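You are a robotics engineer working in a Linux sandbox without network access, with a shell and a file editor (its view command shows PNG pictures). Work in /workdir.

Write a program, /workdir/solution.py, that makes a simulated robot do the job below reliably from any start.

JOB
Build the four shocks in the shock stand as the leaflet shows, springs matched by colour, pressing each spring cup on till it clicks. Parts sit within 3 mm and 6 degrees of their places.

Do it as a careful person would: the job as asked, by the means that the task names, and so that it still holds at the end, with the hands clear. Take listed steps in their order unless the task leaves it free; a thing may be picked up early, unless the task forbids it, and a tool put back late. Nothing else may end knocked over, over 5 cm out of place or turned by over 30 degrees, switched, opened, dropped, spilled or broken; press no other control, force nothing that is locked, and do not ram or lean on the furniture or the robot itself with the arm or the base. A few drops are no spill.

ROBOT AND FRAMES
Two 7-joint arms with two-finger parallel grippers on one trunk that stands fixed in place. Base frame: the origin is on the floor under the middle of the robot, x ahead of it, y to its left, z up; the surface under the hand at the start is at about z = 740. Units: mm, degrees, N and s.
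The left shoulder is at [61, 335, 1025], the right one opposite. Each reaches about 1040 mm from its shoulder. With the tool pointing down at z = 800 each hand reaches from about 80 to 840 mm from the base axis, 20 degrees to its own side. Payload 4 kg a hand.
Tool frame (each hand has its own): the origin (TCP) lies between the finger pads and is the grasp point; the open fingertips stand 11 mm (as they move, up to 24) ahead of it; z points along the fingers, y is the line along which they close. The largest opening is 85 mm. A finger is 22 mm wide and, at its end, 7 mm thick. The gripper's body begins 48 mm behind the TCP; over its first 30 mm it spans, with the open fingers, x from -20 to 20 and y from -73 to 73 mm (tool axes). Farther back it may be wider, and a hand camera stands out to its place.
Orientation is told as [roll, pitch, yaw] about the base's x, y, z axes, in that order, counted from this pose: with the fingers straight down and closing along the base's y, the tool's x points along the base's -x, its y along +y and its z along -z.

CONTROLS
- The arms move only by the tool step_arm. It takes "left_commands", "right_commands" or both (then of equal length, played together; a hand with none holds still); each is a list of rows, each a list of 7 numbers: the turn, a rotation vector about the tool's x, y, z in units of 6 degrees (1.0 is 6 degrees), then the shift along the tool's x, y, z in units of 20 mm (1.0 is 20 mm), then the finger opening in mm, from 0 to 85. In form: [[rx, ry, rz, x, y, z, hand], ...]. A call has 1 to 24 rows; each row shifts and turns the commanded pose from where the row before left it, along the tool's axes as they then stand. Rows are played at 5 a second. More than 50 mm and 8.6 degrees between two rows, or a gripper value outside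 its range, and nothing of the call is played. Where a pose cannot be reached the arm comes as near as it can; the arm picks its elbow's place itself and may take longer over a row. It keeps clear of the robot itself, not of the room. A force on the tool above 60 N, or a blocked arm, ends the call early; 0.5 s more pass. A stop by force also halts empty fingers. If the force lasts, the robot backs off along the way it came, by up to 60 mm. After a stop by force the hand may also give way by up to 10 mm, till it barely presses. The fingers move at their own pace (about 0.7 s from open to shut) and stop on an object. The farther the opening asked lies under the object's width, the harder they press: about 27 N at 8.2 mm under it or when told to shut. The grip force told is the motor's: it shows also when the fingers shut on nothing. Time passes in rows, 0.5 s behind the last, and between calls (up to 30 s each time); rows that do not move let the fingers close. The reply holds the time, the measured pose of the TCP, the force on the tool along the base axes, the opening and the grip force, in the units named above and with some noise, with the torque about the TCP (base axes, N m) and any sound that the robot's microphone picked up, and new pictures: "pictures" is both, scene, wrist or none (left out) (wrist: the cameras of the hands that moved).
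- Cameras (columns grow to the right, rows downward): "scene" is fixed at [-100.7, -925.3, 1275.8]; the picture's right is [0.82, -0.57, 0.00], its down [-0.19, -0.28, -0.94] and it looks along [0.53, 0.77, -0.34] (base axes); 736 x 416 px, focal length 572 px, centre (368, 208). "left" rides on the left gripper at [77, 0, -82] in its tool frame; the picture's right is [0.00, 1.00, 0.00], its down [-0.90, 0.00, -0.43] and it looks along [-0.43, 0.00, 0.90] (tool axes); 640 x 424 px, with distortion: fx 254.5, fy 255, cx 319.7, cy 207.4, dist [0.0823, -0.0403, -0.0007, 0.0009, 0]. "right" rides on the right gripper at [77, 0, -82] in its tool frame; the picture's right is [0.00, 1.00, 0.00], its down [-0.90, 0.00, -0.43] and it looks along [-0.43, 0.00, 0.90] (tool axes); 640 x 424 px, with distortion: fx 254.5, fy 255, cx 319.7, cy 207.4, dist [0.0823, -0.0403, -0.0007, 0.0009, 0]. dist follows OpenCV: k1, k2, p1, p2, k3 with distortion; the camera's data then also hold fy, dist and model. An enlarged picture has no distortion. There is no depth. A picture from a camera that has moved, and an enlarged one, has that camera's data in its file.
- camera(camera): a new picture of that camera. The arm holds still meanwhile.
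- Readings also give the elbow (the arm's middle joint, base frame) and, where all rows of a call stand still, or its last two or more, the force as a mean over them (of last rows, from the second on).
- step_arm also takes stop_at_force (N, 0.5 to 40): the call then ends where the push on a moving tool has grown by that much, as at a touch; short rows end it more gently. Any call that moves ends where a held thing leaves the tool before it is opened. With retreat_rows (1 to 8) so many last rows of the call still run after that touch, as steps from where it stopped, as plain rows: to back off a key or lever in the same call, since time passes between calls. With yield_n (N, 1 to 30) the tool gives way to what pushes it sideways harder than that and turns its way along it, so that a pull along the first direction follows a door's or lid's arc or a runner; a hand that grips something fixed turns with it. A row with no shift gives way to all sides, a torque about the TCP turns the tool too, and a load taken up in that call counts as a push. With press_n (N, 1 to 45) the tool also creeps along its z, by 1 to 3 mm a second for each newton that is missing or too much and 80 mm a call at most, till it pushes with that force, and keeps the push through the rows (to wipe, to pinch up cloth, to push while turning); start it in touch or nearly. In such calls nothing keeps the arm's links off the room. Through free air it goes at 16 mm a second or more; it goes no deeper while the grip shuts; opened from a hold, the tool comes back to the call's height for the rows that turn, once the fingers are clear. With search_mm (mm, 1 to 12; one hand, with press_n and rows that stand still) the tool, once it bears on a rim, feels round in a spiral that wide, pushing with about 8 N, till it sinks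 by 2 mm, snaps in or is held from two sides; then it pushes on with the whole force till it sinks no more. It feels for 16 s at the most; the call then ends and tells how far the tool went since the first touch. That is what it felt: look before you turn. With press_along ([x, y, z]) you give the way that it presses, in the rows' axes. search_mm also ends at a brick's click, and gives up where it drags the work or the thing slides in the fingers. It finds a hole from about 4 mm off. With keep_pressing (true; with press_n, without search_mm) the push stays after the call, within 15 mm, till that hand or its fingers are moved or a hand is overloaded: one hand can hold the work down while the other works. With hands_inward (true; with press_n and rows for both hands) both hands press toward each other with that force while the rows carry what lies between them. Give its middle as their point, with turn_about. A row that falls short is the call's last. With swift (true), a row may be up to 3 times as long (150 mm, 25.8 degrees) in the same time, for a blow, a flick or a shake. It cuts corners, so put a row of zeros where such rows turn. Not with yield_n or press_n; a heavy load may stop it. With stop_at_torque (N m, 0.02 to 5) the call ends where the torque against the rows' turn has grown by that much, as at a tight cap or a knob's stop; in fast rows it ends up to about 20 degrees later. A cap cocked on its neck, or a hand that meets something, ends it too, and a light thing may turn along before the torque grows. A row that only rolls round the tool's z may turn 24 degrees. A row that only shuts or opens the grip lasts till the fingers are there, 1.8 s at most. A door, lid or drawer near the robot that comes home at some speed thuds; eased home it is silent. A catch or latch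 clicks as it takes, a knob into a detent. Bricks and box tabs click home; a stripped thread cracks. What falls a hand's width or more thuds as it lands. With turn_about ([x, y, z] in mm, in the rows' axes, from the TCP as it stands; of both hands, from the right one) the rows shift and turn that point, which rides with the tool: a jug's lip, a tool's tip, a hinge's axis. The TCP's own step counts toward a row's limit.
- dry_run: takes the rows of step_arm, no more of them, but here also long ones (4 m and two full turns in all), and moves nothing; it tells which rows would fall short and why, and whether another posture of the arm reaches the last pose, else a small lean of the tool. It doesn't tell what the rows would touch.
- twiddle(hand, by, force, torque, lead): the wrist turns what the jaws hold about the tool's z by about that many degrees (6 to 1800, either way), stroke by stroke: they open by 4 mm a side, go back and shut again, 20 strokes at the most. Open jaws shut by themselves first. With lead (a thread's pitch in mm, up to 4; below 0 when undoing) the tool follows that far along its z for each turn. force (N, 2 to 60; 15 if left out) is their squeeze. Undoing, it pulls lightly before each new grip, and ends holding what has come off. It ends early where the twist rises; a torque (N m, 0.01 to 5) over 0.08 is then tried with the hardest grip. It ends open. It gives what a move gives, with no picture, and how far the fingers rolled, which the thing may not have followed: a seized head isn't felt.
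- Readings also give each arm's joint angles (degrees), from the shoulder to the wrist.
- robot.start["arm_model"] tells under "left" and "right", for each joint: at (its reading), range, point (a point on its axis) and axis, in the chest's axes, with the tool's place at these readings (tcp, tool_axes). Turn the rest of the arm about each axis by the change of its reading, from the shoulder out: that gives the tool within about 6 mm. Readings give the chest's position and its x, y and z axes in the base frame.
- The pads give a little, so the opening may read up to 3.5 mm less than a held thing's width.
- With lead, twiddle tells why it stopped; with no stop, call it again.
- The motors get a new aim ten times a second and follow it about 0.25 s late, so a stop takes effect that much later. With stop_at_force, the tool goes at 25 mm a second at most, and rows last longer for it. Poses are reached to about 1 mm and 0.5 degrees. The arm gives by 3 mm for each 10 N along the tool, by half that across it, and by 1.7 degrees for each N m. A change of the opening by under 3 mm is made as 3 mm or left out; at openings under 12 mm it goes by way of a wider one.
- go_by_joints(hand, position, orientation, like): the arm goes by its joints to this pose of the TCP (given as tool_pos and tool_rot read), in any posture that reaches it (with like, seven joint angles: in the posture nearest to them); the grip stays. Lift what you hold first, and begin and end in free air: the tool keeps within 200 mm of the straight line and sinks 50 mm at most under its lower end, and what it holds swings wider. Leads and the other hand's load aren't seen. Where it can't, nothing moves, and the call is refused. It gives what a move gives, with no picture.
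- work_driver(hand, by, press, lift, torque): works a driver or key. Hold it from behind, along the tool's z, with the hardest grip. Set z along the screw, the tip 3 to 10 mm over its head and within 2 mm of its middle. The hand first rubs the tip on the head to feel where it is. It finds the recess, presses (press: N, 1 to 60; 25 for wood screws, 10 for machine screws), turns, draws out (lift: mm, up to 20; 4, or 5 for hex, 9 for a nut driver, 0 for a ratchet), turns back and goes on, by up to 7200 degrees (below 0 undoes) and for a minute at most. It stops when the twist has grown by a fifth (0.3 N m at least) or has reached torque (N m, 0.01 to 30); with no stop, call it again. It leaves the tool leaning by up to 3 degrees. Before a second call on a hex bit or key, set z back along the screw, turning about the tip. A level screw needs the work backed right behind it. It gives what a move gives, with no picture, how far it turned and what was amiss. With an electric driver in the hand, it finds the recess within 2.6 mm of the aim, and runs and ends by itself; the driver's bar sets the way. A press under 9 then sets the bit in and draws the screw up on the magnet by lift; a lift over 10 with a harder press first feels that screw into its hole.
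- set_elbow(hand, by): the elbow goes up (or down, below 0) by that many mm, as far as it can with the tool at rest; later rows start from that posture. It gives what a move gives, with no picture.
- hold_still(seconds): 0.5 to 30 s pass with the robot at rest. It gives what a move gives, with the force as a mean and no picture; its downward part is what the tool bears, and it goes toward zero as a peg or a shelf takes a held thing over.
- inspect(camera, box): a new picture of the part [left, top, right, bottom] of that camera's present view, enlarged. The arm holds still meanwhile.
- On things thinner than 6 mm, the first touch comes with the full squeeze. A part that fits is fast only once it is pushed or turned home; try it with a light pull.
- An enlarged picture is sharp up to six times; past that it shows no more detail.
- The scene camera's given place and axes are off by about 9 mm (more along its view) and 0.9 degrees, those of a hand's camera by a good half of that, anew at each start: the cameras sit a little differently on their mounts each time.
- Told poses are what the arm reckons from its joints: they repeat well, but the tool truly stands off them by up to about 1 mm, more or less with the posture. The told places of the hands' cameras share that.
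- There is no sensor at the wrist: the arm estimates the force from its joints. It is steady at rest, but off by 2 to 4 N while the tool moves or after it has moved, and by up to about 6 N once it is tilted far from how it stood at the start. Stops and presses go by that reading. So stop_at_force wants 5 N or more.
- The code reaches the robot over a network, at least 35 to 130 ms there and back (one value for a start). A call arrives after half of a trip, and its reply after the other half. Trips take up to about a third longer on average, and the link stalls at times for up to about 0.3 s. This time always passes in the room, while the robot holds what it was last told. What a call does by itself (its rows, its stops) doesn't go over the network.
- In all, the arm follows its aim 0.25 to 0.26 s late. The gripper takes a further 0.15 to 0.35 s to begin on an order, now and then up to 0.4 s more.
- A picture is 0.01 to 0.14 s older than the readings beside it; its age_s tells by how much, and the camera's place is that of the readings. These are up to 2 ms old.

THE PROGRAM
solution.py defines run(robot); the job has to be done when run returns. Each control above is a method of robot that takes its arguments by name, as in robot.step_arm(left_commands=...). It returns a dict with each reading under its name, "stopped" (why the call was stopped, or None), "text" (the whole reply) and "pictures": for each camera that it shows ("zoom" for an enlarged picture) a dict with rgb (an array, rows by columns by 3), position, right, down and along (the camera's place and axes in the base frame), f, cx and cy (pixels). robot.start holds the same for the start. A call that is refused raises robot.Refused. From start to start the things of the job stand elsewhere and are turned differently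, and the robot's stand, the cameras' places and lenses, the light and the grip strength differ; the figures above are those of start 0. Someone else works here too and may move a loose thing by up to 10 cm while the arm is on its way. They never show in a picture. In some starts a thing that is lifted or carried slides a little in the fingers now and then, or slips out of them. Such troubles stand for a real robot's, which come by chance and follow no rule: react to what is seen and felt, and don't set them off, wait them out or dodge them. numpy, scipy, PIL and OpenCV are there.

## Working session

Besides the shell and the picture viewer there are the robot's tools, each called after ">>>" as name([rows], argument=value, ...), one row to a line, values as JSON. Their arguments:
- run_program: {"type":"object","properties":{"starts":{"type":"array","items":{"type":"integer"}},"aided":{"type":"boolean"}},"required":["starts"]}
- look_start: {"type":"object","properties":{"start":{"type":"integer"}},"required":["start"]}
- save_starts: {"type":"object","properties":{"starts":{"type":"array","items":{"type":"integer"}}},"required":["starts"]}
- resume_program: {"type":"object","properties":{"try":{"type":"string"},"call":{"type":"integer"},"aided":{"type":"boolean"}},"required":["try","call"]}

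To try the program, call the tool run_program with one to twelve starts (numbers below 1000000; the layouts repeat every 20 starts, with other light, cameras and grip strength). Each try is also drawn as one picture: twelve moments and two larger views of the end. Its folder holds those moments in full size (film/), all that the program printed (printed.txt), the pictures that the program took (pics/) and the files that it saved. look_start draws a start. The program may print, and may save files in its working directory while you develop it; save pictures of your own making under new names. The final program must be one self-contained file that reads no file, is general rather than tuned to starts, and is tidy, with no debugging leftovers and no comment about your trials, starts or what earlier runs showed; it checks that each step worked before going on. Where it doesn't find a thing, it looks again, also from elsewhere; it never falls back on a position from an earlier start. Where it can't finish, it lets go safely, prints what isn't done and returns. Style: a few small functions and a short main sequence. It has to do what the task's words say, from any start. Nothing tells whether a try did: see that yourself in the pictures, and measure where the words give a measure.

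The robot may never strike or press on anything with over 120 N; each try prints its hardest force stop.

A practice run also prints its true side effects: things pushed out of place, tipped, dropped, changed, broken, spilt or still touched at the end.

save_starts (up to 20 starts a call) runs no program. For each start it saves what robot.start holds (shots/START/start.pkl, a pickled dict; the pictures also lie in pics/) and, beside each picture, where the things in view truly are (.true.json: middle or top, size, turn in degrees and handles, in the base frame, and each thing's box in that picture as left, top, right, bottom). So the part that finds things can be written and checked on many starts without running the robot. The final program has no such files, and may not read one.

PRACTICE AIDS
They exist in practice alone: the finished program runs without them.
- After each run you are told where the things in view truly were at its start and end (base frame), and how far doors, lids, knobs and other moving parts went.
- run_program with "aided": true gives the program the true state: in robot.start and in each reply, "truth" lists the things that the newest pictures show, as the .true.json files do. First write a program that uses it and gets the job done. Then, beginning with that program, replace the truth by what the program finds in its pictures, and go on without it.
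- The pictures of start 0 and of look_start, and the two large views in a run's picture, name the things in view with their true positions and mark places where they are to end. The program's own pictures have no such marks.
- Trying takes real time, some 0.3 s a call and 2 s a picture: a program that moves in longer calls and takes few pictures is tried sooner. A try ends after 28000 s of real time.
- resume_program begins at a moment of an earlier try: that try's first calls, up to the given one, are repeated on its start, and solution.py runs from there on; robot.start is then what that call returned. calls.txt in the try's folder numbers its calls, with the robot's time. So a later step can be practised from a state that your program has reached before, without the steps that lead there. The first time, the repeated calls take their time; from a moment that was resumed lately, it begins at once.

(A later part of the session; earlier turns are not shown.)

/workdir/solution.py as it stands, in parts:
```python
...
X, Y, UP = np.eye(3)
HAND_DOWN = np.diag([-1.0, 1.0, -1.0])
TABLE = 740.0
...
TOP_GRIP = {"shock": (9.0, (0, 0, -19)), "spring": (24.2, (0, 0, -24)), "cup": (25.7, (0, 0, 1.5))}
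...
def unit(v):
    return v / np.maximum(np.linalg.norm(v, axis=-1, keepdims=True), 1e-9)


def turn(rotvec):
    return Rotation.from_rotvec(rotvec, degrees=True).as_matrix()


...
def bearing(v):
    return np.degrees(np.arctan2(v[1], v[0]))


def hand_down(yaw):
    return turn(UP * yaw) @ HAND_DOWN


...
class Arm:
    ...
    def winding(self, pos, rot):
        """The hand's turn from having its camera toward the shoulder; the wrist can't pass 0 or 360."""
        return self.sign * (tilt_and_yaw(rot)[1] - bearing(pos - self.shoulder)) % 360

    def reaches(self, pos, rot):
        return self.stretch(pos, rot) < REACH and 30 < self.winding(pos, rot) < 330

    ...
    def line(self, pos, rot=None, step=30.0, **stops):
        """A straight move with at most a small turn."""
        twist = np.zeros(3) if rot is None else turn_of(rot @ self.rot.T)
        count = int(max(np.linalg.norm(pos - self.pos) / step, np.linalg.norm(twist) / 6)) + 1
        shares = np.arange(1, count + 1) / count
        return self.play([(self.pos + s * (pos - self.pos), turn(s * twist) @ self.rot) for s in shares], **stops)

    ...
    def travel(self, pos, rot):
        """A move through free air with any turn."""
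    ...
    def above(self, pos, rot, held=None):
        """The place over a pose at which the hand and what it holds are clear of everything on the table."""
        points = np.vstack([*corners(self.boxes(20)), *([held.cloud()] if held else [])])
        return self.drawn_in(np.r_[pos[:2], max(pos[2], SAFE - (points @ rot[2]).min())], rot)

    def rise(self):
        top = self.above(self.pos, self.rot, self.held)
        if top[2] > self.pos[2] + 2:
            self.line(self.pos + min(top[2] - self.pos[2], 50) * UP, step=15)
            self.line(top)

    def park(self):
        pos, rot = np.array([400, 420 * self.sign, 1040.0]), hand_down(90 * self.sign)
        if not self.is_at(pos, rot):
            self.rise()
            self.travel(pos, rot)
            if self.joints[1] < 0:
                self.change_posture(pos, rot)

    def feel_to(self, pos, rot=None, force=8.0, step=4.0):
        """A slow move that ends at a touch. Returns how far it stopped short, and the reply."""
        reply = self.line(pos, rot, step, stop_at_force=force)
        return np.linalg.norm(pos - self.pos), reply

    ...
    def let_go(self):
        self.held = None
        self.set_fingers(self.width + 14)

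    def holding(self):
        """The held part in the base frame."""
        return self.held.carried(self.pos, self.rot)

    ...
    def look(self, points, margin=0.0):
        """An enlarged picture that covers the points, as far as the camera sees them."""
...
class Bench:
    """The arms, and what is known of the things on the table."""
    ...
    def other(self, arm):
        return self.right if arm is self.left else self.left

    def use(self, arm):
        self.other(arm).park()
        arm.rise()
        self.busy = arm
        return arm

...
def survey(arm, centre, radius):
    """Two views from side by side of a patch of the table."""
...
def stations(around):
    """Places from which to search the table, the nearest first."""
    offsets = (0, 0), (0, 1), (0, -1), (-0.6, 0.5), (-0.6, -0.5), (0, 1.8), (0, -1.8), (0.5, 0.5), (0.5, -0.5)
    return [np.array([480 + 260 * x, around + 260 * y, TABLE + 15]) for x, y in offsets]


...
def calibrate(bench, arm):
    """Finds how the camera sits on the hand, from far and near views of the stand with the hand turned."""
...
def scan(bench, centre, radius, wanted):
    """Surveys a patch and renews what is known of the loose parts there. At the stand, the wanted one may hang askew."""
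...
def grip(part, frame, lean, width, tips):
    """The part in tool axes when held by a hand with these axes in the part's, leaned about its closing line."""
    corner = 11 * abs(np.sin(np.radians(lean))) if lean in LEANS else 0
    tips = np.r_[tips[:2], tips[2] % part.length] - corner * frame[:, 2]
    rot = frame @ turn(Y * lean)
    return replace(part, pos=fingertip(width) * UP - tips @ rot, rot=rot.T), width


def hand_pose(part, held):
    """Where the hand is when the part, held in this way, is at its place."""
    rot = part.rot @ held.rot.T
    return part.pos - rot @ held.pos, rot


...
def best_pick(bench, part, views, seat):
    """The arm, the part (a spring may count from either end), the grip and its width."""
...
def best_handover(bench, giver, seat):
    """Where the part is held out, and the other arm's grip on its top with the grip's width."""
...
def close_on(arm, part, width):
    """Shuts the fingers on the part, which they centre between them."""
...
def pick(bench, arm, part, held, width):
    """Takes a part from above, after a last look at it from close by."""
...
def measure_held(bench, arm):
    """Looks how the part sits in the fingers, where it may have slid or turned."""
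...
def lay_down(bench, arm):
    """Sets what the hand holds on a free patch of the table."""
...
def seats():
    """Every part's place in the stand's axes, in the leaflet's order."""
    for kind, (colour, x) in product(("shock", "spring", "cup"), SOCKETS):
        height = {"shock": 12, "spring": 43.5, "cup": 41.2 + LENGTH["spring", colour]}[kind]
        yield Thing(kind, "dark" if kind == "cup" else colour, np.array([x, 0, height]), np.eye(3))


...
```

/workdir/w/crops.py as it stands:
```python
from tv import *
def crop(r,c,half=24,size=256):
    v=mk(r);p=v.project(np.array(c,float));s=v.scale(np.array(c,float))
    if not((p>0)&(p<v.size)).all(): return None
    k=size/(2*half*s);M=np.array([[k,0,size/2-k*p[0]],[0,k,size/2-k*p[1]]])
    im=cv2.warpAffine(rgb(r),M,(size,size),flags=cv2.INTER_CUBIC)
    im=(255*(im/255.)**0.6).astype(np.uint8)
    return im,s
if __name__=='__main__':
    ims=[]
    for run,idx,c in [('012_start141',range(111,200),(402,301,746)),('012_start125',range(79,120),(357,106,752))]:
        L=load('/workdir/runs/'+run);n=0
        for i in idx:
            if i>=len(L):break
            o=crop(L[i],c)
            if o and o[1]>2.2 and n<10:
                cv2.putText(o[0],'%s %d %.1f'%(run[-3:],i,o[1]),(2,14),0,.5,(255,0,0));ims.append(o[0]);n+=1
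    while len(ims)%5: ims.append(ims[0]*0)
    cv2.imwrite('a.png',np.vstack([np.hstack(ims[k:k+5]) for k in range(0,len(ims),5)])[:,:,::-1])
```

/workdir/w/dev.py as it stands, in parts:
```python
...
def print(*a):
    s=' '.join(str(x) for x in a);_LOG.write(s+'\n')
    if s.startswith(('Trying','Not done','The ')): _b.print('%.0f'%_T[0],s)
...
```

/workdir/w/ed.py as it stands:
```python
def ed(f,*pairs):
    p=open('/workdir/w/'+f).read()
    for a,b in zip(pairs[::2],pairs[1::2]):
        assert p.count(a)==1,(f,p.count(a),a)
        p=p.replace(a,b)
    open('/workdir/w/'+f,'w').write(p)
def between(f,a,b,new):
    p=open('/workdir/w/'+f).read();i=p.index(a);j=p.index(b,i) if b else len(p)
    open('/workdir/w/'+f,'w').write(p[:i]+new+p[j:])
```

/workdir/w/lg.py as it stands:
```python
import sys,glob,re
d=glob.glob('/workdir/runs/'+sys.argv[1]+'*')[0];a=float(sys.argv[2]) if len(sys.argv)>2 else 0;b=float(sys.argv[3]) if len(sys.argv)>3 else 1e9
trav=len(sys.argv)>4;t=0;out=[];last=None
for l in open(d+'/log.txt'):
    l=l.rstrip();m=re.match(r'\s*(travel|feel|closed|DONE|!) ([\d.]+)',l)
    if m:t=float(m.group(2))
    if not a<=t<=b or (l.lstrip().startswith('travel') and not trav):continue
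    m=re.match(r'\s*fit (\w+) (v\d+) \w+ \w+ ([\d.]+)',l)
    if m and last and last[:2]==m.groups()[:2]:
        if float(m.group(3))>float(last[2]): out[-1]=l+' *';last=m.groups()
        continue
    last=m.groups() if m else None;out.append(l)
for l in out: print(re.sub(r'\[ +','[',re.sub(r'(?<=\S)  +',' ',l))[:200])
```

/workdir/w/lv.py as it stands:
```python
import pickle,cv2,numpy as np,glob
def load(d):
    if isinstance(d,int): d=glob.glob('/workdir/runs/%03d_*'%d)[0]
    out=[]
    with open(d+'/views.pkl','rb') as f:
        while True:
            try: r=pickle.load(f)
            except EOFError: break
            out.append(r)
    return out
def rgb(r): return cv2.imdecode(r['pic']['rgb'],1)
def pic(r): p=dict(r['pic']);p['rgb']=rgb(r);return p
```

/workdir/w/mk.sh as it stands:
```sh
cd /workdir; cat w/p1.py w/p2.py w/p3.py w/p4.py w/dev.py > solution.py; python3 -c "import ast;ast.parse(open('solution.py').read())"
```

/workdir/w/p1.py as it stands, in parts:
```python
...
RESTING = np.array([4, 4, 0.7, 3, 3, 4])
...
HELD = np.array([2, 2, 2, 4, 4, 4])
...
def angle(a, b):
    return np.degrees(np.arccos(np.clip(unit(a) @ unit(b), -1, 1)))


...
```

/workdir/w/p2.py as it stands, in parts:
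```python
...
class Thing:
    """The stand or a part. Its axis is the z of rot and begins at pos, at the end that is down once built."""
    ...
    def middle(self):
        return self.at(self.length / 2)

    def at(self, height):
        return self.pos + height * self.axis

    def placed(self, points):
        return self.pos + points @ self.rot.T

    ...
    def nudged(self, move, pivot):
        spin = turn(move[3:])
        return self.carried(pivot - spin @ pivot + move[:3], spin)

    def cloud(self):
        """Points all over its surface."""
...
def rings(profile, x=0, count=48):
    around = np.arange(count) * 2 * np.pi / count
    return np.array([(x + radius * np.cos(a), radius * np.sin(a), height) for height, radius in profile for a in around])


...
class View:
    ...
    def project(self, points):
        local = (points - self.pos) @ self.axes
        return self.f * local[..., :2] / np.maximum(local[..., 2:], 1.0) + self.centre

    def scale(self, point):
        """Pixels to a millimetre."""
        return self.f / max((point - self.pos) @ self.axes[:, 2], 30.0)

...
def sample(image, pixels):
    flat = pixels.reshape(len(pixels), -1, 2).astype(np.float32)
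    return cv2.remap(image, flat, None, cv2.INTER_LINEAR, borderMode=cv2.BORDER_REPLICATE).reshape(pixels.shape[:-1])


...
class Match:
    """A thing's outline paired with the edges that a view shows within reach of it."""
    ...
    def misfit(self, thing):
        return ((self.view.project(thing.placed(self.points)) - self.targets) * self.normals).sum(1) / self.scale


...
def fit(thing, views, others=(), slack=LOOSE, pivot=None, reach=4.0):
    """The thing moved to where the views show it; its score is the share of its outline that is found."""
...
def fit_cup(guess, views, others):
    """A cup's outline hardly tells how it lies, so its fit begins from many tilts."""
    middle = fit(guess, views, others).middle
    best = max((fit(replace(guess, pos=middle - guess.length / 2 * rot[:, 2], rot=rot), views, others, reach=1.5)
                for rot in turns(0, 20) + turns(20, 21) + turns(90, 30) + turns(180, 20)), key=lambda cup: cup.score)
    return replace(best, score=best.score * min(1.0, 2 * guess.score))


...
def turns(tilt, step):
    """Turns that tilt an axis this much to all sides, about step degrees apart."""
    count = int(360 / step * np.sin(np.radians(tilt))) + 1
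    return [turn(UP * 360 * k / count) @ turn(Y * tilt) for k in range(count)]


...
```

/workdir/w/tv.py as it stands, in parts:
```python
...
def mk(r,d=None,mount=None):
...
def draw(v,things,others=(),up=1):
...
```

```bash
cd /workdir/w; cat > cupcls.py <<'E'
from tv import *
from multiprocessing import Pool
S=pickle.load(open('cupset.pkl','rb'))
def tight(c,v,oth):
    m=Match(c,v,oth,1.0);e=abs(m.misfit(c));return [(e<t).sum()/(m.seen+5) for t in(.15,.25,.4)]
def rough(c,v):
    # unevenness of the faces that should be plain
    up=angle(c.axis,v.pos-c.pos)<90
    prof=((13,5.7),(13,6.5),(13,7.3),(12.2,9),(11.4,10),(10.6,11),(9.8,12)) if up else ((0,7.85),(2.5,10),(2.5,11),(2.5,12))
    p=v.project(c.placed(rings(prof)));return np.mean(sample(v.busy,p[:,None]))*v.scale(c.middle)
def one(k):
    o=S[k];v=mk(o[-1]);c=Thing(**o[5]);oth=[Thing(**x) for x in o[6]];sl=RESTING if o[2]=='pick' else HELD
    a=fit(c,[v],oth,sl);b=fit(a.nudged(np.r_[0,0,0,180*a.rot[:,1]],a.middle),[v],oth,sl)
    return o[2],int((o[3]+45)//90),*tight(a,v,oth),rough(a,v),*tight(b,v,oth),rough(b,v),o[0],o[1]
with Pool(2) as p: R=p.map(one,range(len(S)))
np.set_printoptions(precision=2)
for key in sorted({r[:2] for r in R}):
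    x=np.array([r[2:10] for r in R if r[:2]==key]);print(key,len(x),'true',np.median(x[:,:4],0));print(np.percentile(x[:,:4]-x[:,4:],[0,10,50,90,100],axis=0).T)
E
time python3 cupcls.py
```

```text
('is_seated', 0) 16 true [0.86 0.89 0.91 0.09]
[[ 0.22  0.23  0.33  0.41  0.41]
 [ 0.21  0.25  0.28  0.33  0.35]
 [ 0.16  0.2   0.23  0.29  0.3 ]
 [-0.06 -0.04 -0.01  0.01  0.03]]
('is_seated', 2) 24 true [0.82 0.85 0.88 0.19]
[[-0.15 -0.03  0.22  0.29  0.46]
 [-0.13 -0.08  0.14  0.19  0.37]
 [-0.16 -0.01  0.09  0.12  0.25]
 [-0.21 -0.19 -0.14 -0.08 -0.06]]
('measure_held', 0) 16 true [0.82 0.84 0.86 0.15]
[[ 0.38  0.41  0.53  0.68  0.72]
 [ 0.36  0.39  0.49  0.6   0.63]
 [ 0.31  0.33  0.42  0.51  0.56]
 [-0.14 -0.03 -0.01  0.01  0.1 ]]
('measure_held', 1) 18 true [0.67 0.75 0.78 0.21]
[[-0.09 -0.02  0.4   0.57  0.64]
 [-0.12 -0.01  0.42  0.57  0.58]
 [-0.07 -0.    0.35  0.48  0.5 ]
 [-0.15 -0.11  0.02  0.11  0.19]]
('measure_held', 2) 17 true [0.41 0.54 0.64 0.21]
[[-0.17 -0.1   0.12  0.26  0.52]
 [-0.15 -0.13  0.12  0.24  0.44]
 [-0.16 -0.15  0.08  0.23  0.3 ]
 [-0.22 -0.21 -0.12  0.02  0.08]]
('pick', 0) 33 true [0.59 0.75 0.86 0.06]
[[-0.19 -0.04  0.22  0.51  0.53]
 [-0.15  0.03  0.33  0.4   0.43]
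 [ 0.02  0.21  0.3   0.36  0.48]
 [-0.1  -0.08 -0.03  0.    0.1 ]]
real	0m15.783s
user	0m26.930s
sys	0m0.715s
```

```bash
cd /workdir/w; cat > cupdraw.py <<'E'
from tv import *
S=pickle.load(open('cupset.pkl','rb'))
ims=[]
for o in [o for o in S if o[2]=='measure_held' and o[3]>135][::3][:6]:
    v=mk(o[-1]);c=Thing(**o[5]);oth=[Thing(**x) for x in o[6]]
    a=fit(c,[v],oth,HELD);b=fit(a.nudged(np.r_[0,0,0,180*a.rot[:,1]],a.middle),[v],oth,HELD)
    for t in a,b:
        im=draw(v,[t],oth);im=(255*(im/255.)**.6).astype(np.uint8);p=v.project(t.middle).astype(int);h=int(17*v.scale(t.middle))
        im=cv2.copyMakeBorder(im,h,h,h,h,0)[p[1]:p[1]+2*h,p[0]:p[0]+2*h];ims.append(cv2.resize(im,(320,320)))
cv2.imwrite('a.png',np.vstack([np.hstack(ims[k:k+4]) for k in range(0,12,4)]))
E
python3 cupdraw.py
```

```text
(no output)
```

View /workdir/w/a.png

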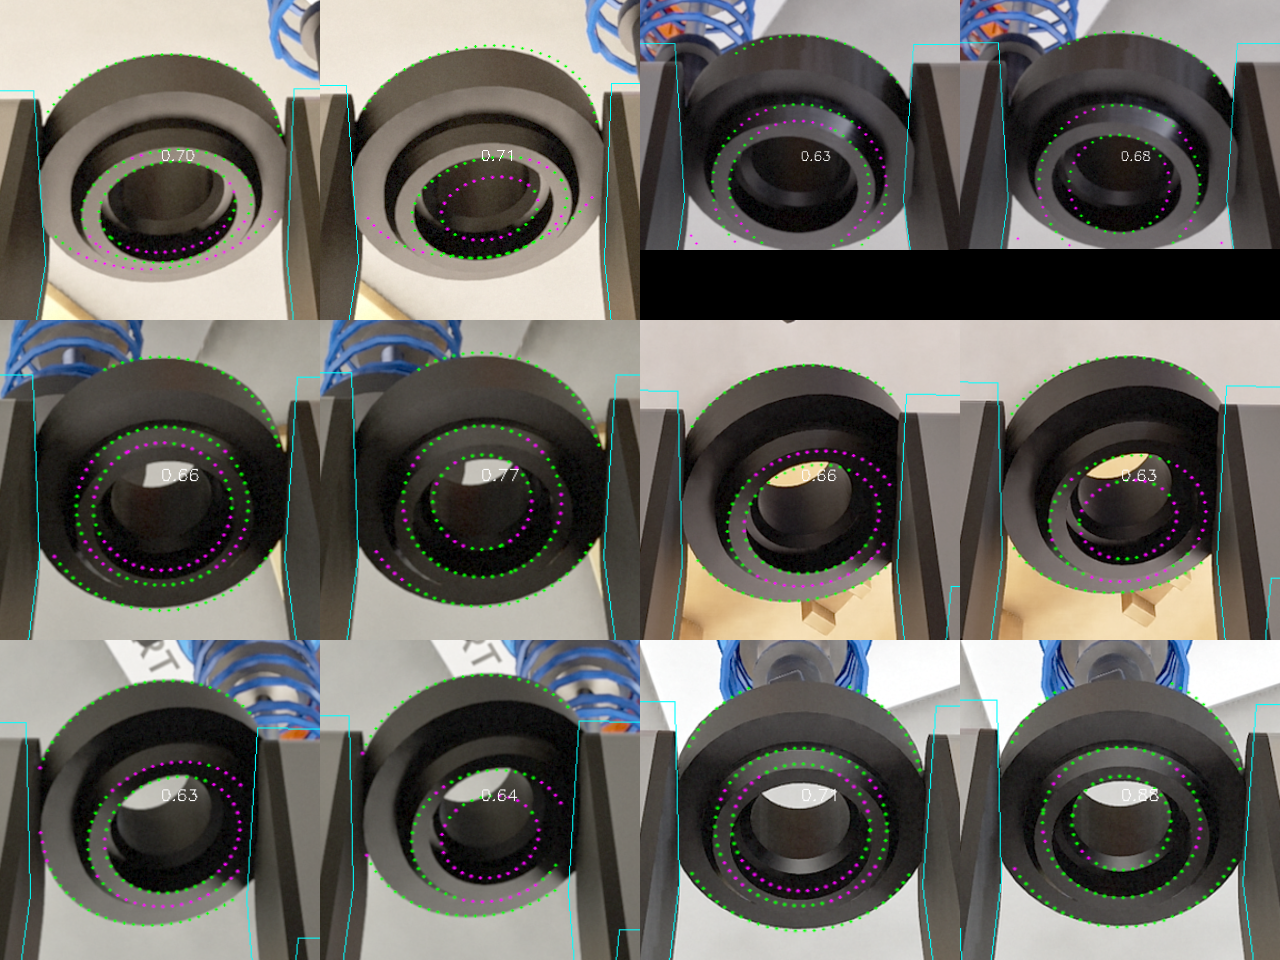

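```bash
cd /workdir/w; python3 lg.py 012_start125 640 830 | cut -c1-190 | grep -v "^ *feel.*F -\?[0-2]\.[0-9]$"; echo; python3 lg.py 012_start149 690 830 | cut -c1-190| grep -v "^ *feel.*F -\?[0-2]\.[0-9]$"; ls /workdir/runs/012_start125; grep -n "" /workdir/runs/012_start125/calls.txt | sed -n '330,345p' | cut -c1-250
```

```text
    fit pick v74 cup dark 0.82 at [488.9 -291.6 747.4] ax [-7 5 -100] moved [-0.1 0.2 -0.2] 1.9 err [-1.1 1.4 -4.6] tilt 175/0
  closed 659.8 right 24.8 F 4.1 grip 29.1
  handover cup dark 0.82 at [430. 0. 965.] ax [0 100 0] heldax [-14. 0. -99.] cpu 1.2
    fit measure_held v75 cup dark 0.82 at [428.8 -0.1 962.6] ax [14 99 -6] moved [-1.7 0.4 -0.9] 0.7 err [-1.2 5.9 -0.4] tilt 93/89 *
Trying again: the fingers did not close on the cup.
  handover cup dark 0.79 at [430. 0. 965.] ax [0 100 0] heldax [-28. 0. -96.] cpu 1.5
    fit measure_held v76 cup dark 0.91 at [429.4 -3.2 965.9] ax [-14 99 -1] moved [-0.4 -3.5 0.9] 7.9 err [-2.6 4.8 -0.1] tilt 90/88
Trying again: the fingers did not close on the cup.
  handover cup dark 0.91 at [430. 0. 965.] ax [0 100 0] heldax [-14. 0. -99.] cpu 1.5
    fit measure_held v77 cup dark 0.89 at [423.1 -3.4 967.6] ax [-6 100 1] moved [-6.9 -3.3 -2.9] 3.6 err [-1.9 4.6 0.6] tilt 89/102 *
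Trying again: the fingers did not close on the cup.
  handover cup dark 0.89 at [430. 0. 965.] ax [0 100 0] heldax [-41. 0. -91.] cpu 1.3
    fit measure_held v78 cup dark 0.81 at [427.1 1.9 965.4] ax [22 97 -10] moved [-3.2 -0.5 -3.3] 1.9 err [-3.9 8.9 1.4] tilt 96/113 *
Trying again: the fingers did not close on the cup.
    feel 752.0 right goal [360.7 99.5 762.4] off [-0.2 0.1 1.6] F 6.3
  scan [489. -338.3 755. ] 85 v79 cpu 11.3
      cup dark 0.87 at [489.6 -338.2 748.4] ax [0 0 -100] err [-1.4 0.8 -3.6] tilt 180/0
      cup dark 0.83 at [489.2 -245.3 753.4] ax [-22 31 92] err [-1.8 1.7 1.4] tilt 22/0
  pick right cup dark 0.87 at [489.6 -338.2 748.4] ax [0 0 -100] heldax [0. 0. 100.] yaw -112 cpu 0.4
    fit pick v81 cup dark 0.95 at [489.6 -338.2 748. ] ax [0 1 -100] moved [-0.1 -0.1 -0.4] 0.8 err [-1.4 0.8 -4. ] tilt 179/0
  closed 786.0 right 26.0 F 3.4 grip 28.8
  handover cup dark 0.95 at [430. 0. 965.] ax [0 100 0] heldax [-14. 0. -99.] cpu 0.9
    fit measure_held v82 cup dark 0.91 at [428.1 0.4 961.8] ax [7 100 0] moved [-2.3 0.6 -1.3] 3.7 err [-1.9 5.4 -0.2] tilt 90/90
Trying again: the fingers did not close on the cup.
  handover cup dark 0.91 at [430. 0. 965.] ax [0 100 0] heldax [0. 0. -100.] cpu 1.2
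    fit measure_held v83 cup dark 0.92 at [428.1 2.2 962.8] ax [1 99 -13] moved [-1.6 3.1 -0.5] 8.4 err [0.1 7.2 -4.2] tilt 98/83 *
     ! 824.3 left [427.8 20.6 965.1] F 0.6 w 22.8 stopped in row 2 (left hand): the held thing left the tool; the commanded pose is now the measured one
Trying again: the fingers did not close on the cup.

    fit pick v79 cup dark 0.68 at [401. -150.2 754.7] ax [-36 1 93] moved [0.5 2. -0.4] 2.5 err [1. -0.2 4.7] tilt 21/23
Trying again: the fingers did not close on the cup.
  scan [394.2 -150.7 755. ] 85 v80 cpu 21.0
      cup dark 0.64 at [399.3 -151.7 751.8] ax [-34 3 94] err [-0.7 -1.7 1.8] tilt 20/21
      cup dark 0.62 at [439.4 -243.7 750.5] ax [0 0 -100] err [-0.6 -0.7 -1.5] tilt 180/0
      cup dark 0.62 at [439.9 -199. 749.1] ax [-8 10 -99] err [-0.1 -2. -2.9] tilt 173/0
  pick right cup dark 0.64 at [399.3 -151.7 751.8] ax [-34 3 94] heldax [-14. 0. -99.] yaw -147 cpu 1.7
    fit pick v82 cup dark 0.79 at [399.3 -149.5 751.3] ax [-34 2 94] moved [0. 2.3 -0.5] 0.8 err [-0.7 0.5 1.3] tilt 20/21
Trying again: the fingers did not close on the cup.
  scan [439.4 -243.7 755. ] 85 v83 cpu 8.7
      cup dark 0.61 at [442.2 -199.9 748.4] ax [-14 0 -99] err [2.2 -2.9 -3.6] tilt 172/0
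      cup dark 0.61 at [441.2 -244.1 750.1] ax [-15 -13 -98] err [1.2 -1.1 -1.9] tilt 168/0
      cup dark 0.59 at [440.8 -289.6 753.4] ax [0 0 100] err [0.8 -0.6 1.4] tilt 0/0
  pick right cup dark 0.61 at [442.2 -199.9 748.4] ax [-14 0 -99] heldax [41. 0. 91.] yaw -50 cpu 0.4
    fit pick v85 cup dark 0.93 at [441.5 -198.6 748.2] ax [-9 5 -100] moved [-0.7 1.4 -0.2] 4.2 err [1.5 -1.6 -3.8] tilt 174/0
    feel 790.8 right goal [435.5 -190.9 771.1] off [0.1 0.1 0.1] F 3.6
  closed 793.0 right 24.8 F 4.4 grip 42.8
  handover cup dark 0.93 at [430. 0. 965.] ax [0 100 0] heldax [0. 0. -100.] cpu 1.3
    fit measure_held v86 cup dark 0.76 at [432.2 1. 955.7] ax [3 99 -15] moved [0.8 2.5 1.4] 0.9 err [2.2 6. -11.3] tilt 99/85 *
    feel 808.6 left goal [432.7 19.8 952.8] off [-0.1 0.5 -0.5] F 3.5
Trying again: the fingers did not close on the cup.
  handover cup dark 0.76 at [430. 0. 965.] ax [0 100 0] heldax [-28. 0. -96.] cpu 0.9
calls.txt
film
film.png
fits.pkl
log.txt
pics
printed.txt
solution.py
views.pkl
330:330 735.5 s step_arm
331:331 736.6 s step_arm
332:332 739.4 s step_arm
333:333 743.1 s step_arm
334:334 748.5 s step_arm
335:335 752.0 s step_arm
336:336 753.9 s step_arm
337:337 755.3 s step_arm
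338:338 756.6 s step_arm
339:339 760.5 s step_arm
340:340 760.5 s inspect
341:341 761.9 s step_arm
342:342 762.0 s inspect
343:343 774.8 s step_arm
344:344 779.4 s step_arm
345:345 779.5 s inspect
```

```bash
cd /workdir/w; cat > exp.py <<'E'


# ---- practice only: cups are set down upside down and on their sides, and looked at
def run(robot):
    b=Bench(robot);S=list(seats());seat=S[8]
    for arm,side in (b.left,1),(b.right,2):
        arm.park();calibrate(b,arm);scan(b,stations(b.stand.pos[1])[side],160,None)
    cups=[p for p in b.loose if p.kind=='cup'];spots=[]
    for k,cup in enumerate(cups[:4]):
        try:
            found,views=scan(b,np.r_[cup.middle[:2],755],85,None);cup=min(found,key=lambda p:np.linalg.norm(p.middle-cup.middle))
            if cup.kind!='cup' or angle(cup.axis,UP)>12: continue
            if k!=1:
                arm,*choice=best_pick(b,cup,views,seat);pick(b,arm,*choice)
                measure_held(b,arm)
                giver=arm;taker=b.other(arm);true=giver.held
                giver.held=true.nudged(np.r_[0,0,0,180*true.rot[:,1]],true.at(5.75))
                part,held,width=best_handover(b,giver,seat);giver.travel(*hand_pose(part,giver.held));part=giver.holding()
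                pos,rot=hand_pose(part,held);taker.opening=width+24;taker.travel(pos+70*part.axis,rot);taker.line(pos+30*part.axis,rot);taker.feel_to(pos);taker.line(pos,rot);close_on(taker,part,width)
                giver.let_go();giver.line(giver.pos-70*unit(giver.rot[:,2]+part.axis),step=15);b.use(taker)
                lay_down(b,taker);spots.append(b.loose[-1].middle)
            else:
                arm=b.right;cup=replace(cup,rot=turn(UP*180));held,w=grip(cup,HAND_DOWN@turn(UP*0),0,*TOP_GRIP['cup'])
                for yaw in (-90,-135,-45):
                    opts=[grip(replace(cup,rot=turn(UP*yaw)),HAND_DOWN,l,25.7,(0,0,6)) for l in (40,-40)]
                    held,w=min(opts,key=lambda o:hand_pose(replace(cup,rot=turn(UP*yaw)),o[0])[1][2,0]*-1)
                    c=replace(cup,rot=turn(UP*yaw))
                    if arm.reaches(*hand_pose(c,held)): break
                pick(b,arm,c,held,w);measure_held(b,arm)
                best=None
                for yaw in range(-180,0,15):
                    for l in (50,-50):
                        rot=hand_down(yaw)@turn(Y*l);spot=np.array([350,-60,800.])
                        if abs((rot@arm.held.axis)[2])<.25 and arm.reaches(spot,rot) and arm.reaches(spot+150*UP,rot):
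                            c=abs(arm.winding(spot,rot)-150)
                            if not best or c<best[0]: best=c,rot
                if not best: lay_down(b,arm);continue
                rot=best[1];arm.travel(arm.above(spot,rot,arm.held),rot);arm.feel_to(arm.pos+(TABLE-arm.holding().cloud()[:,2].min())*UP);b.loose.append(arm.holding());spots.append(arm.holding().middle);arm.let_go();arm.rise()
        except Trouble as t:
            print('Trying',t)
            for a in b.left,b.right:
                if a.held: lay_down(b,a)
    for p in spots:
        arm=b.use(b.left if p[1]>b.stand.pos[1] else b.right);survey(arm,np.r_[p[:2]+[30,-50],755],160)
        T=[t for t in _TR[0] if 'cup' in t['name']]
        if not T: continue
        t=min(T,key=lambda t:np.linalg.norm(p-t['centre']));p=np.array(t['centre'],float);_b.print(t['centre'],t['tilt'])
        survey(arm,np.r_[p[:2]+[8,-10],755],85)
        for w in 110,200:
            rot=hand_down(bearing(p-arm.shoulder)+arm.sign*w);arm.opening=40.;arm.travel(arm.above(p,rot),rot);arm.line(p+68*UP);arm.look(p[None],23);arm.rise()
    for arm in b.left,b.right: arm.park()
E
python3 - <<'E'
from ed import ed
ed('p2.py','''+ turns(90, 30) + turns(180, 20)), key''','''+ turns(90, 30)), key''')
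E
bash mk.sh; cat exp.py >> ../solution.py
```

```text
(no output)
```

>>> run_program(starts=[141,120,125,138], aided=true)

```text
start 141: the program ran to its end; ended at 291 s after 122 calls; force stops 0; side effects: none; picture: runs/013_start141/film.png
truly, at the start (base frame, mm): shock stand middle [501.0, 20.0, 757.0], turned 45.0 degrees; short shock absorber middle [532.0, 362.0, 764.0], turned 102.0 degrees; long shock absorber middle [551.0, 319.0, 764.0], turned 102.0 degrees; long shock absorber middle [560.0, 274.0, 764.0], turned 102.0 degrees; short shock absorber middle [561.0, 227.0, 764.0], turned 102.0 degrees; long coil spring middle [550.0, -151.0, 782.0], turned -90.0 degrees; short coil spring middle [550.0, -197.0, 773.0], turned -90.0 degrees; short coil spring middle [550.0, -243.0, 773.0], turned -90.0 degrees; long coil spring middle [570.0, -359.0, 752.0], turned -1.0 degrees; spring cup middle [468.0, -128.0, 752.0], turned -139.0 degrees; spring cup middle [490.0, -197.0, 752.0], turned -90.0 degrees; spring cup middle [490.0, -243.0, 752.0], turned -90.0 degrees; spring cup middle [490.0, -289.0, 752.0], turned -90.0 degrees; peg board middle [520.0, -220.0, 751.0], turned -90.0 degrees; notched board middle [556.0, 297.0, 752.0], turned -78.0 degrees; leaflet middle [779.0, 54.0, 873.0], turned -89.0 degrees
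truly, at the end (base frame, mm): 
203 Trying the fingers met something beside the cup

start 120: the program ran to its end; ended at 357 s after 157 calls; force stops 0; side effects: none; picture: runs/013_start120/film.png
truly, at the start (base frame, mm): shock stand middle [528.0, -6.0, 757.0], turned -146.0 degrees; short shock absorber middle [543.0, 375.0, 764.0], turned 94.0 degrees; long shock absorber middle [555.0, 329.0, 764.0], turned 94.0 degrees; long shock absorber middle [558.0, 283.0, 764.0], turned 94.0 degrees; short shock absorber middle [552.0, 237.0, 764.0], turned 94.0 degrees; long coil spring middle [553.0, -121.0, 782.0], turned -78.0 degrees; short coil spring middle [567.0, -175.0, 773.0], turned -106.0 degrees; short coil spring middle [546.0, -233.0, 773.0], turned -88.0 degrees; long coil spring middle [547.0, -279.0, 782.0], turned -88.0 degrees; spring cup middle [483.0, -143.0, 752.0], turned -88.0 degrees; spring cup middle [485.0, -189.0, 752.0], turned -88.0 degrees; spring cup middle [459.0, -229.0, 752.0], turned -176.0 degrees; spring cup middle [487.0, -281.0, 752.0], turned -88.0 degrees; peg board middle [515.0, -211.0, 751.0], turned -88.0 degrees; notched board middle [558.0, 306.0, 752.0], turned -86.0 degrees; leaflet middle [769.0, 60.0, 873.0], turned -89.0 degrees
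truly, at the end (base frame, mm): shock stand middle [528.0, -6.0, 757.0], turned -146.0 degrees; short shock absorber middle [543.0, 375.0, 764.0], turned 94.0 degrees; long shock absorber middle [555.0, 329.0, 764.0], turned 94.0 degrees; long shock absorber middle [558.0, 283.0, 764.0], turned 94.0 degrees; short shock absorber middle [552.0, 237.0, 764.0], turned 94.0 degrees; long coil spring middle [553.0, -121.0, 782.0], turned -78.0 degrees; short coil spring middle [567.0, -175.0, 773.0], turned -106.0 degrees; short coil spring middle [546.0, -233.0, 773.0], turned -89.0 degrees; long coil spring middle [547.0, -279.0, 782.0], turned -88.0 degrees; spring cup middle [359.0, 140.0, 746.0], turned 145.0 degrees; spring cup middle [485.0, -189.0, 752.0], turned -88.0 degrees; spring cup middle [459.0, -229.0, 752.0], turned -176.0 degrees; spring cup middle [359.0, 302.0, 746.0], turned 120.0 degrees; notched board middle [558.0, 306.0, 752.0], turned -86.0 degrees; peg board middle [515.0, -211.0, 751.0], turned -88.0 degrees; sensor plug middle [634.0, 535.0, 746.0], turned 90.0 degrees
208 Trying the fingers met something beside the cup
236 Trying the fingers met something beside the cup
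[359.0, 140.0, 746.0] 180
[359.0, 302.0, 746.0] 180

start 125: the program ran to its end; ended at 314 s after 146 calls; force stops 0; side effects: none; picture: runs/013_start125/film.png
truly, at the start (base frame, mm): shock stand middle [552.0, -85.0, 757.0], turned 22.0 degrees; short shock absorber middle [525.0, 318.0, 764.0], turned 97.0 degrees; long shock absorber middle [540.0, 273.0, 764.0], turned 97.0 degrees; long shock absorber middle [546.0, 228.0, 764.0], turned 97.0 degrees; short shock absorber middle [543.0, 181.0, 764.0], turned 97.0 degrees; long coil spring middle [550.0, -201.0, 782.0], turned -90.0 degrees; short coil spring middle [550.0, -247.0, 773.0], turned -90.0 degrees; short coil spring middle [550.0, -293.0, 773.0], turned -90.0 degrees; long coil spring middle [550.0, -339.0, 782.0], turned -90.0 degrees; spring cup middle [506.0, -184.0, 752.0], turned -99.0 degrees; spring cup middle [490.0, -247.0, 752.0], turned -90.0 degrees; spring cup middle [490.0, -293.0, 752.0], turned -90.0 degrees; spring cup middle [490.0, -339.0, 752.0], turned -90.0 degrees; peg board middle [520.0, -270.0, 751.0], turned -90.0 degrees; notched board middle [544.0, 251.0, 752.0], turned -83.0 degrees; leaflet middle [783.0, -10.0, 873.0], turned -94.0 degrees
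truly, at the end (base frame, mm): shock stand middle [552.0, -85.0, 757.0], turned 22.0 degrees; short shock absorber middle [525.0, 318.0, 764.0], turned 97.0 degrees; long shock absorber middle [540.0, 273.0, 764.0], turned 97.0 degrees; long shock absorber middle [546.0, 228.0, 764.0], turned 97.0 degrees; short shock absorber middle [543.0, 181.0, 764.0], turned 97.0 degrees; long coil spring middle [550.0, -201.0, 782.0], turned -90.0 degrees; short coil spring middle [550.0, -247.0, 773.0], turned -90.0 degrees; short coil spring middle [550.0, -293.0, 773.0], turned -90.0 degrees; long coil spring middle [550.0, -339.0, 782.0], turned -90.0 degrees; spring cup middle [506.0, -184.0, 752.0], turned -99.0 degrees; spring cup middle [359.0, 61.0, 746.0], turned 136.0 degrees; spring cup middle [490.0, -293.0, 752.0], turned -90.0 degrees; spring cup middle [359.0, 221.0, 746.0], turned 161.0 degrees; peg board middle [520.0, -270.0, 751.0], turned -90.0 degrees; notched board middle [544.0, 251.0, 752.0], turned -83.0 degrees; sensor plug middle [634.0, 485.0, 746.0], turned 90.0 degrees
199 Trying the fingers met something beside the cup
[359.0, 61.0, 746.0] 180
[359.0, 221.0, 746.0] 180

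start 138: the program ran to its end; ended at 377 s after 180 calls; force stops 0; side effects: none; picture: runs/013_start138/film.png
truly, at the start (base frame, mm): shock stand middle [525.0, 16.0, 757.0], turned 149.0 degrees; short shock absorber middle [522.0, 311.0, 764.0], turned 86.0 degrees; long shock absorber middle [527.0, 264.0, 764.0], turned 86.0 degrees; long shock absorber middle [524.0, 219.0, 764.0], turned 86.0 degrees; short shock absorber middle [512.0, 173.0, 764.0], turned 86.0 degrees; long coil spring middle [556.0, -180.0, 782.0], turned 62.0 degrees; short coil spring middle [550.0, -247.0, 773.0], turned -90.0 degrees; short coil spring middle [572.0, -300.0, 773.0], turned 139.0 degrees; long coil spring middle [543.0, -425.0, 752.0], turned 180.0 degrees; spring cup middle [490.0, -201.0, 752.0], turned -90.0 degrees; spring cup middle [490.0, -247.0, 752.0], turned -90.0 degrees; spring cup middle [490.0, -293.0, 752.0], turned -90.0 degrees; spring cup middle [490.0, -339.0, 752.0], turned -90.0 degrees; peg board middle [520.0, -270.0, 751.0], turned -90.0 degrees; notched board middle [527.0, 241.0, 752.0], turned -94.0 degrees; leaflet middle [773.0, 4.0, 873.0], turned -98.0 degrees
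truly, at the end (base frame, mm): shock stand middle [525.0, 16.0, 757.0], turned 149.0 degrees; short shock absorber middle [522.0, 311.0, 764.0], turned 86.0 degrees; long shock absorber middle [527.0, 264.0, 764.0], turned 86.0 degrees; long shock absorber middle [524.0, 219.0, 764.0], turned 86.0 degrees; short shock absorber middle [512.0, 173.0, 764.0], turned 86.0 degrees; long coil spring middle [553.0, -180.0, 782.0], turned 63.0 degrees; short coil spring middle [549.0, -246.0, 773.0], turned -92.0 degrees; short coil spring middle [568.0, -300.0, 773.0], turned 137.0 degrees; long coil spring middle [543.0, -425.0, 752.0], turned 180.0 degrees; spring cup middle [358.0, -100.0, 746.0], turned -100.0 degrees; spring cup middle [349.0, -77.0, 752.0], turned -15.0 degrees; spring cup middle [360.0, 302.0, 746.0], turned 136.0 degrees; spring cup middle [486.0, -337.0, 752.0], turned -92.0 degrees; peg board middle [519.0, -268.0, 751.0], turned -92.0 degrees; notched board middle [527.0, 241.0, 752.0], turned -94.0 degrees; sensor plug middle [634.0, 485.0, 746.0], turned 90.0 degrees
[358.0, -100.0, 746.0] 180
[349.0, -77.0, 752.0] 90
[360.0, 302.0, 746.0] 180
```

```bash
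cd /workdir/w; cat > c3.py <<'E'
from crops import *
rows=[]
for run in ['013_start120','013_start125','013_start138','012_start141']:
    L=load('/workdir/runs/'+run);ims=[];cnt={}
    for i,r in enumerate(L):
        for t in r['truth'] or []:
            if 'cup' not in t['name'] or t['centre'][2]>760 or i<16: continue
            v=np.array(t['centre'],float);k=int((t['tilt']+45)//90)
            if np.linalg.norm((v-r['points'].mean(0))[:2])>65: continue
            o=crop(r,v,20,160)
            if not o: continue
            key=(k,0 if o[1]<2.2 else 1 if o[1]<4.5 else 2);cnt[key]=cnt.get(key,0)+1
            if cnt[key]>(2 if k else 1): continue
            cv2.putText(o[0],'%s %d %.1f t%d'%(run[-3:],i,o[1],t['tilt']),(2,14),0,.45,(255,0,0));ims.append((key,o[0]))
    ims=[x[1] for x in sorted(ims,key=lambda x:x[0])]
    while len(ims)%8: ims.append(ims[0]*0)
    rows+=[np.hstack(ims[k:k+8]) for k in range(0,len(ims),8)]
cv2.imwrite('a.png',np.vstack(rows)[:,:,::-1])
E
python3 c3.py
```

```text
(no output)
```

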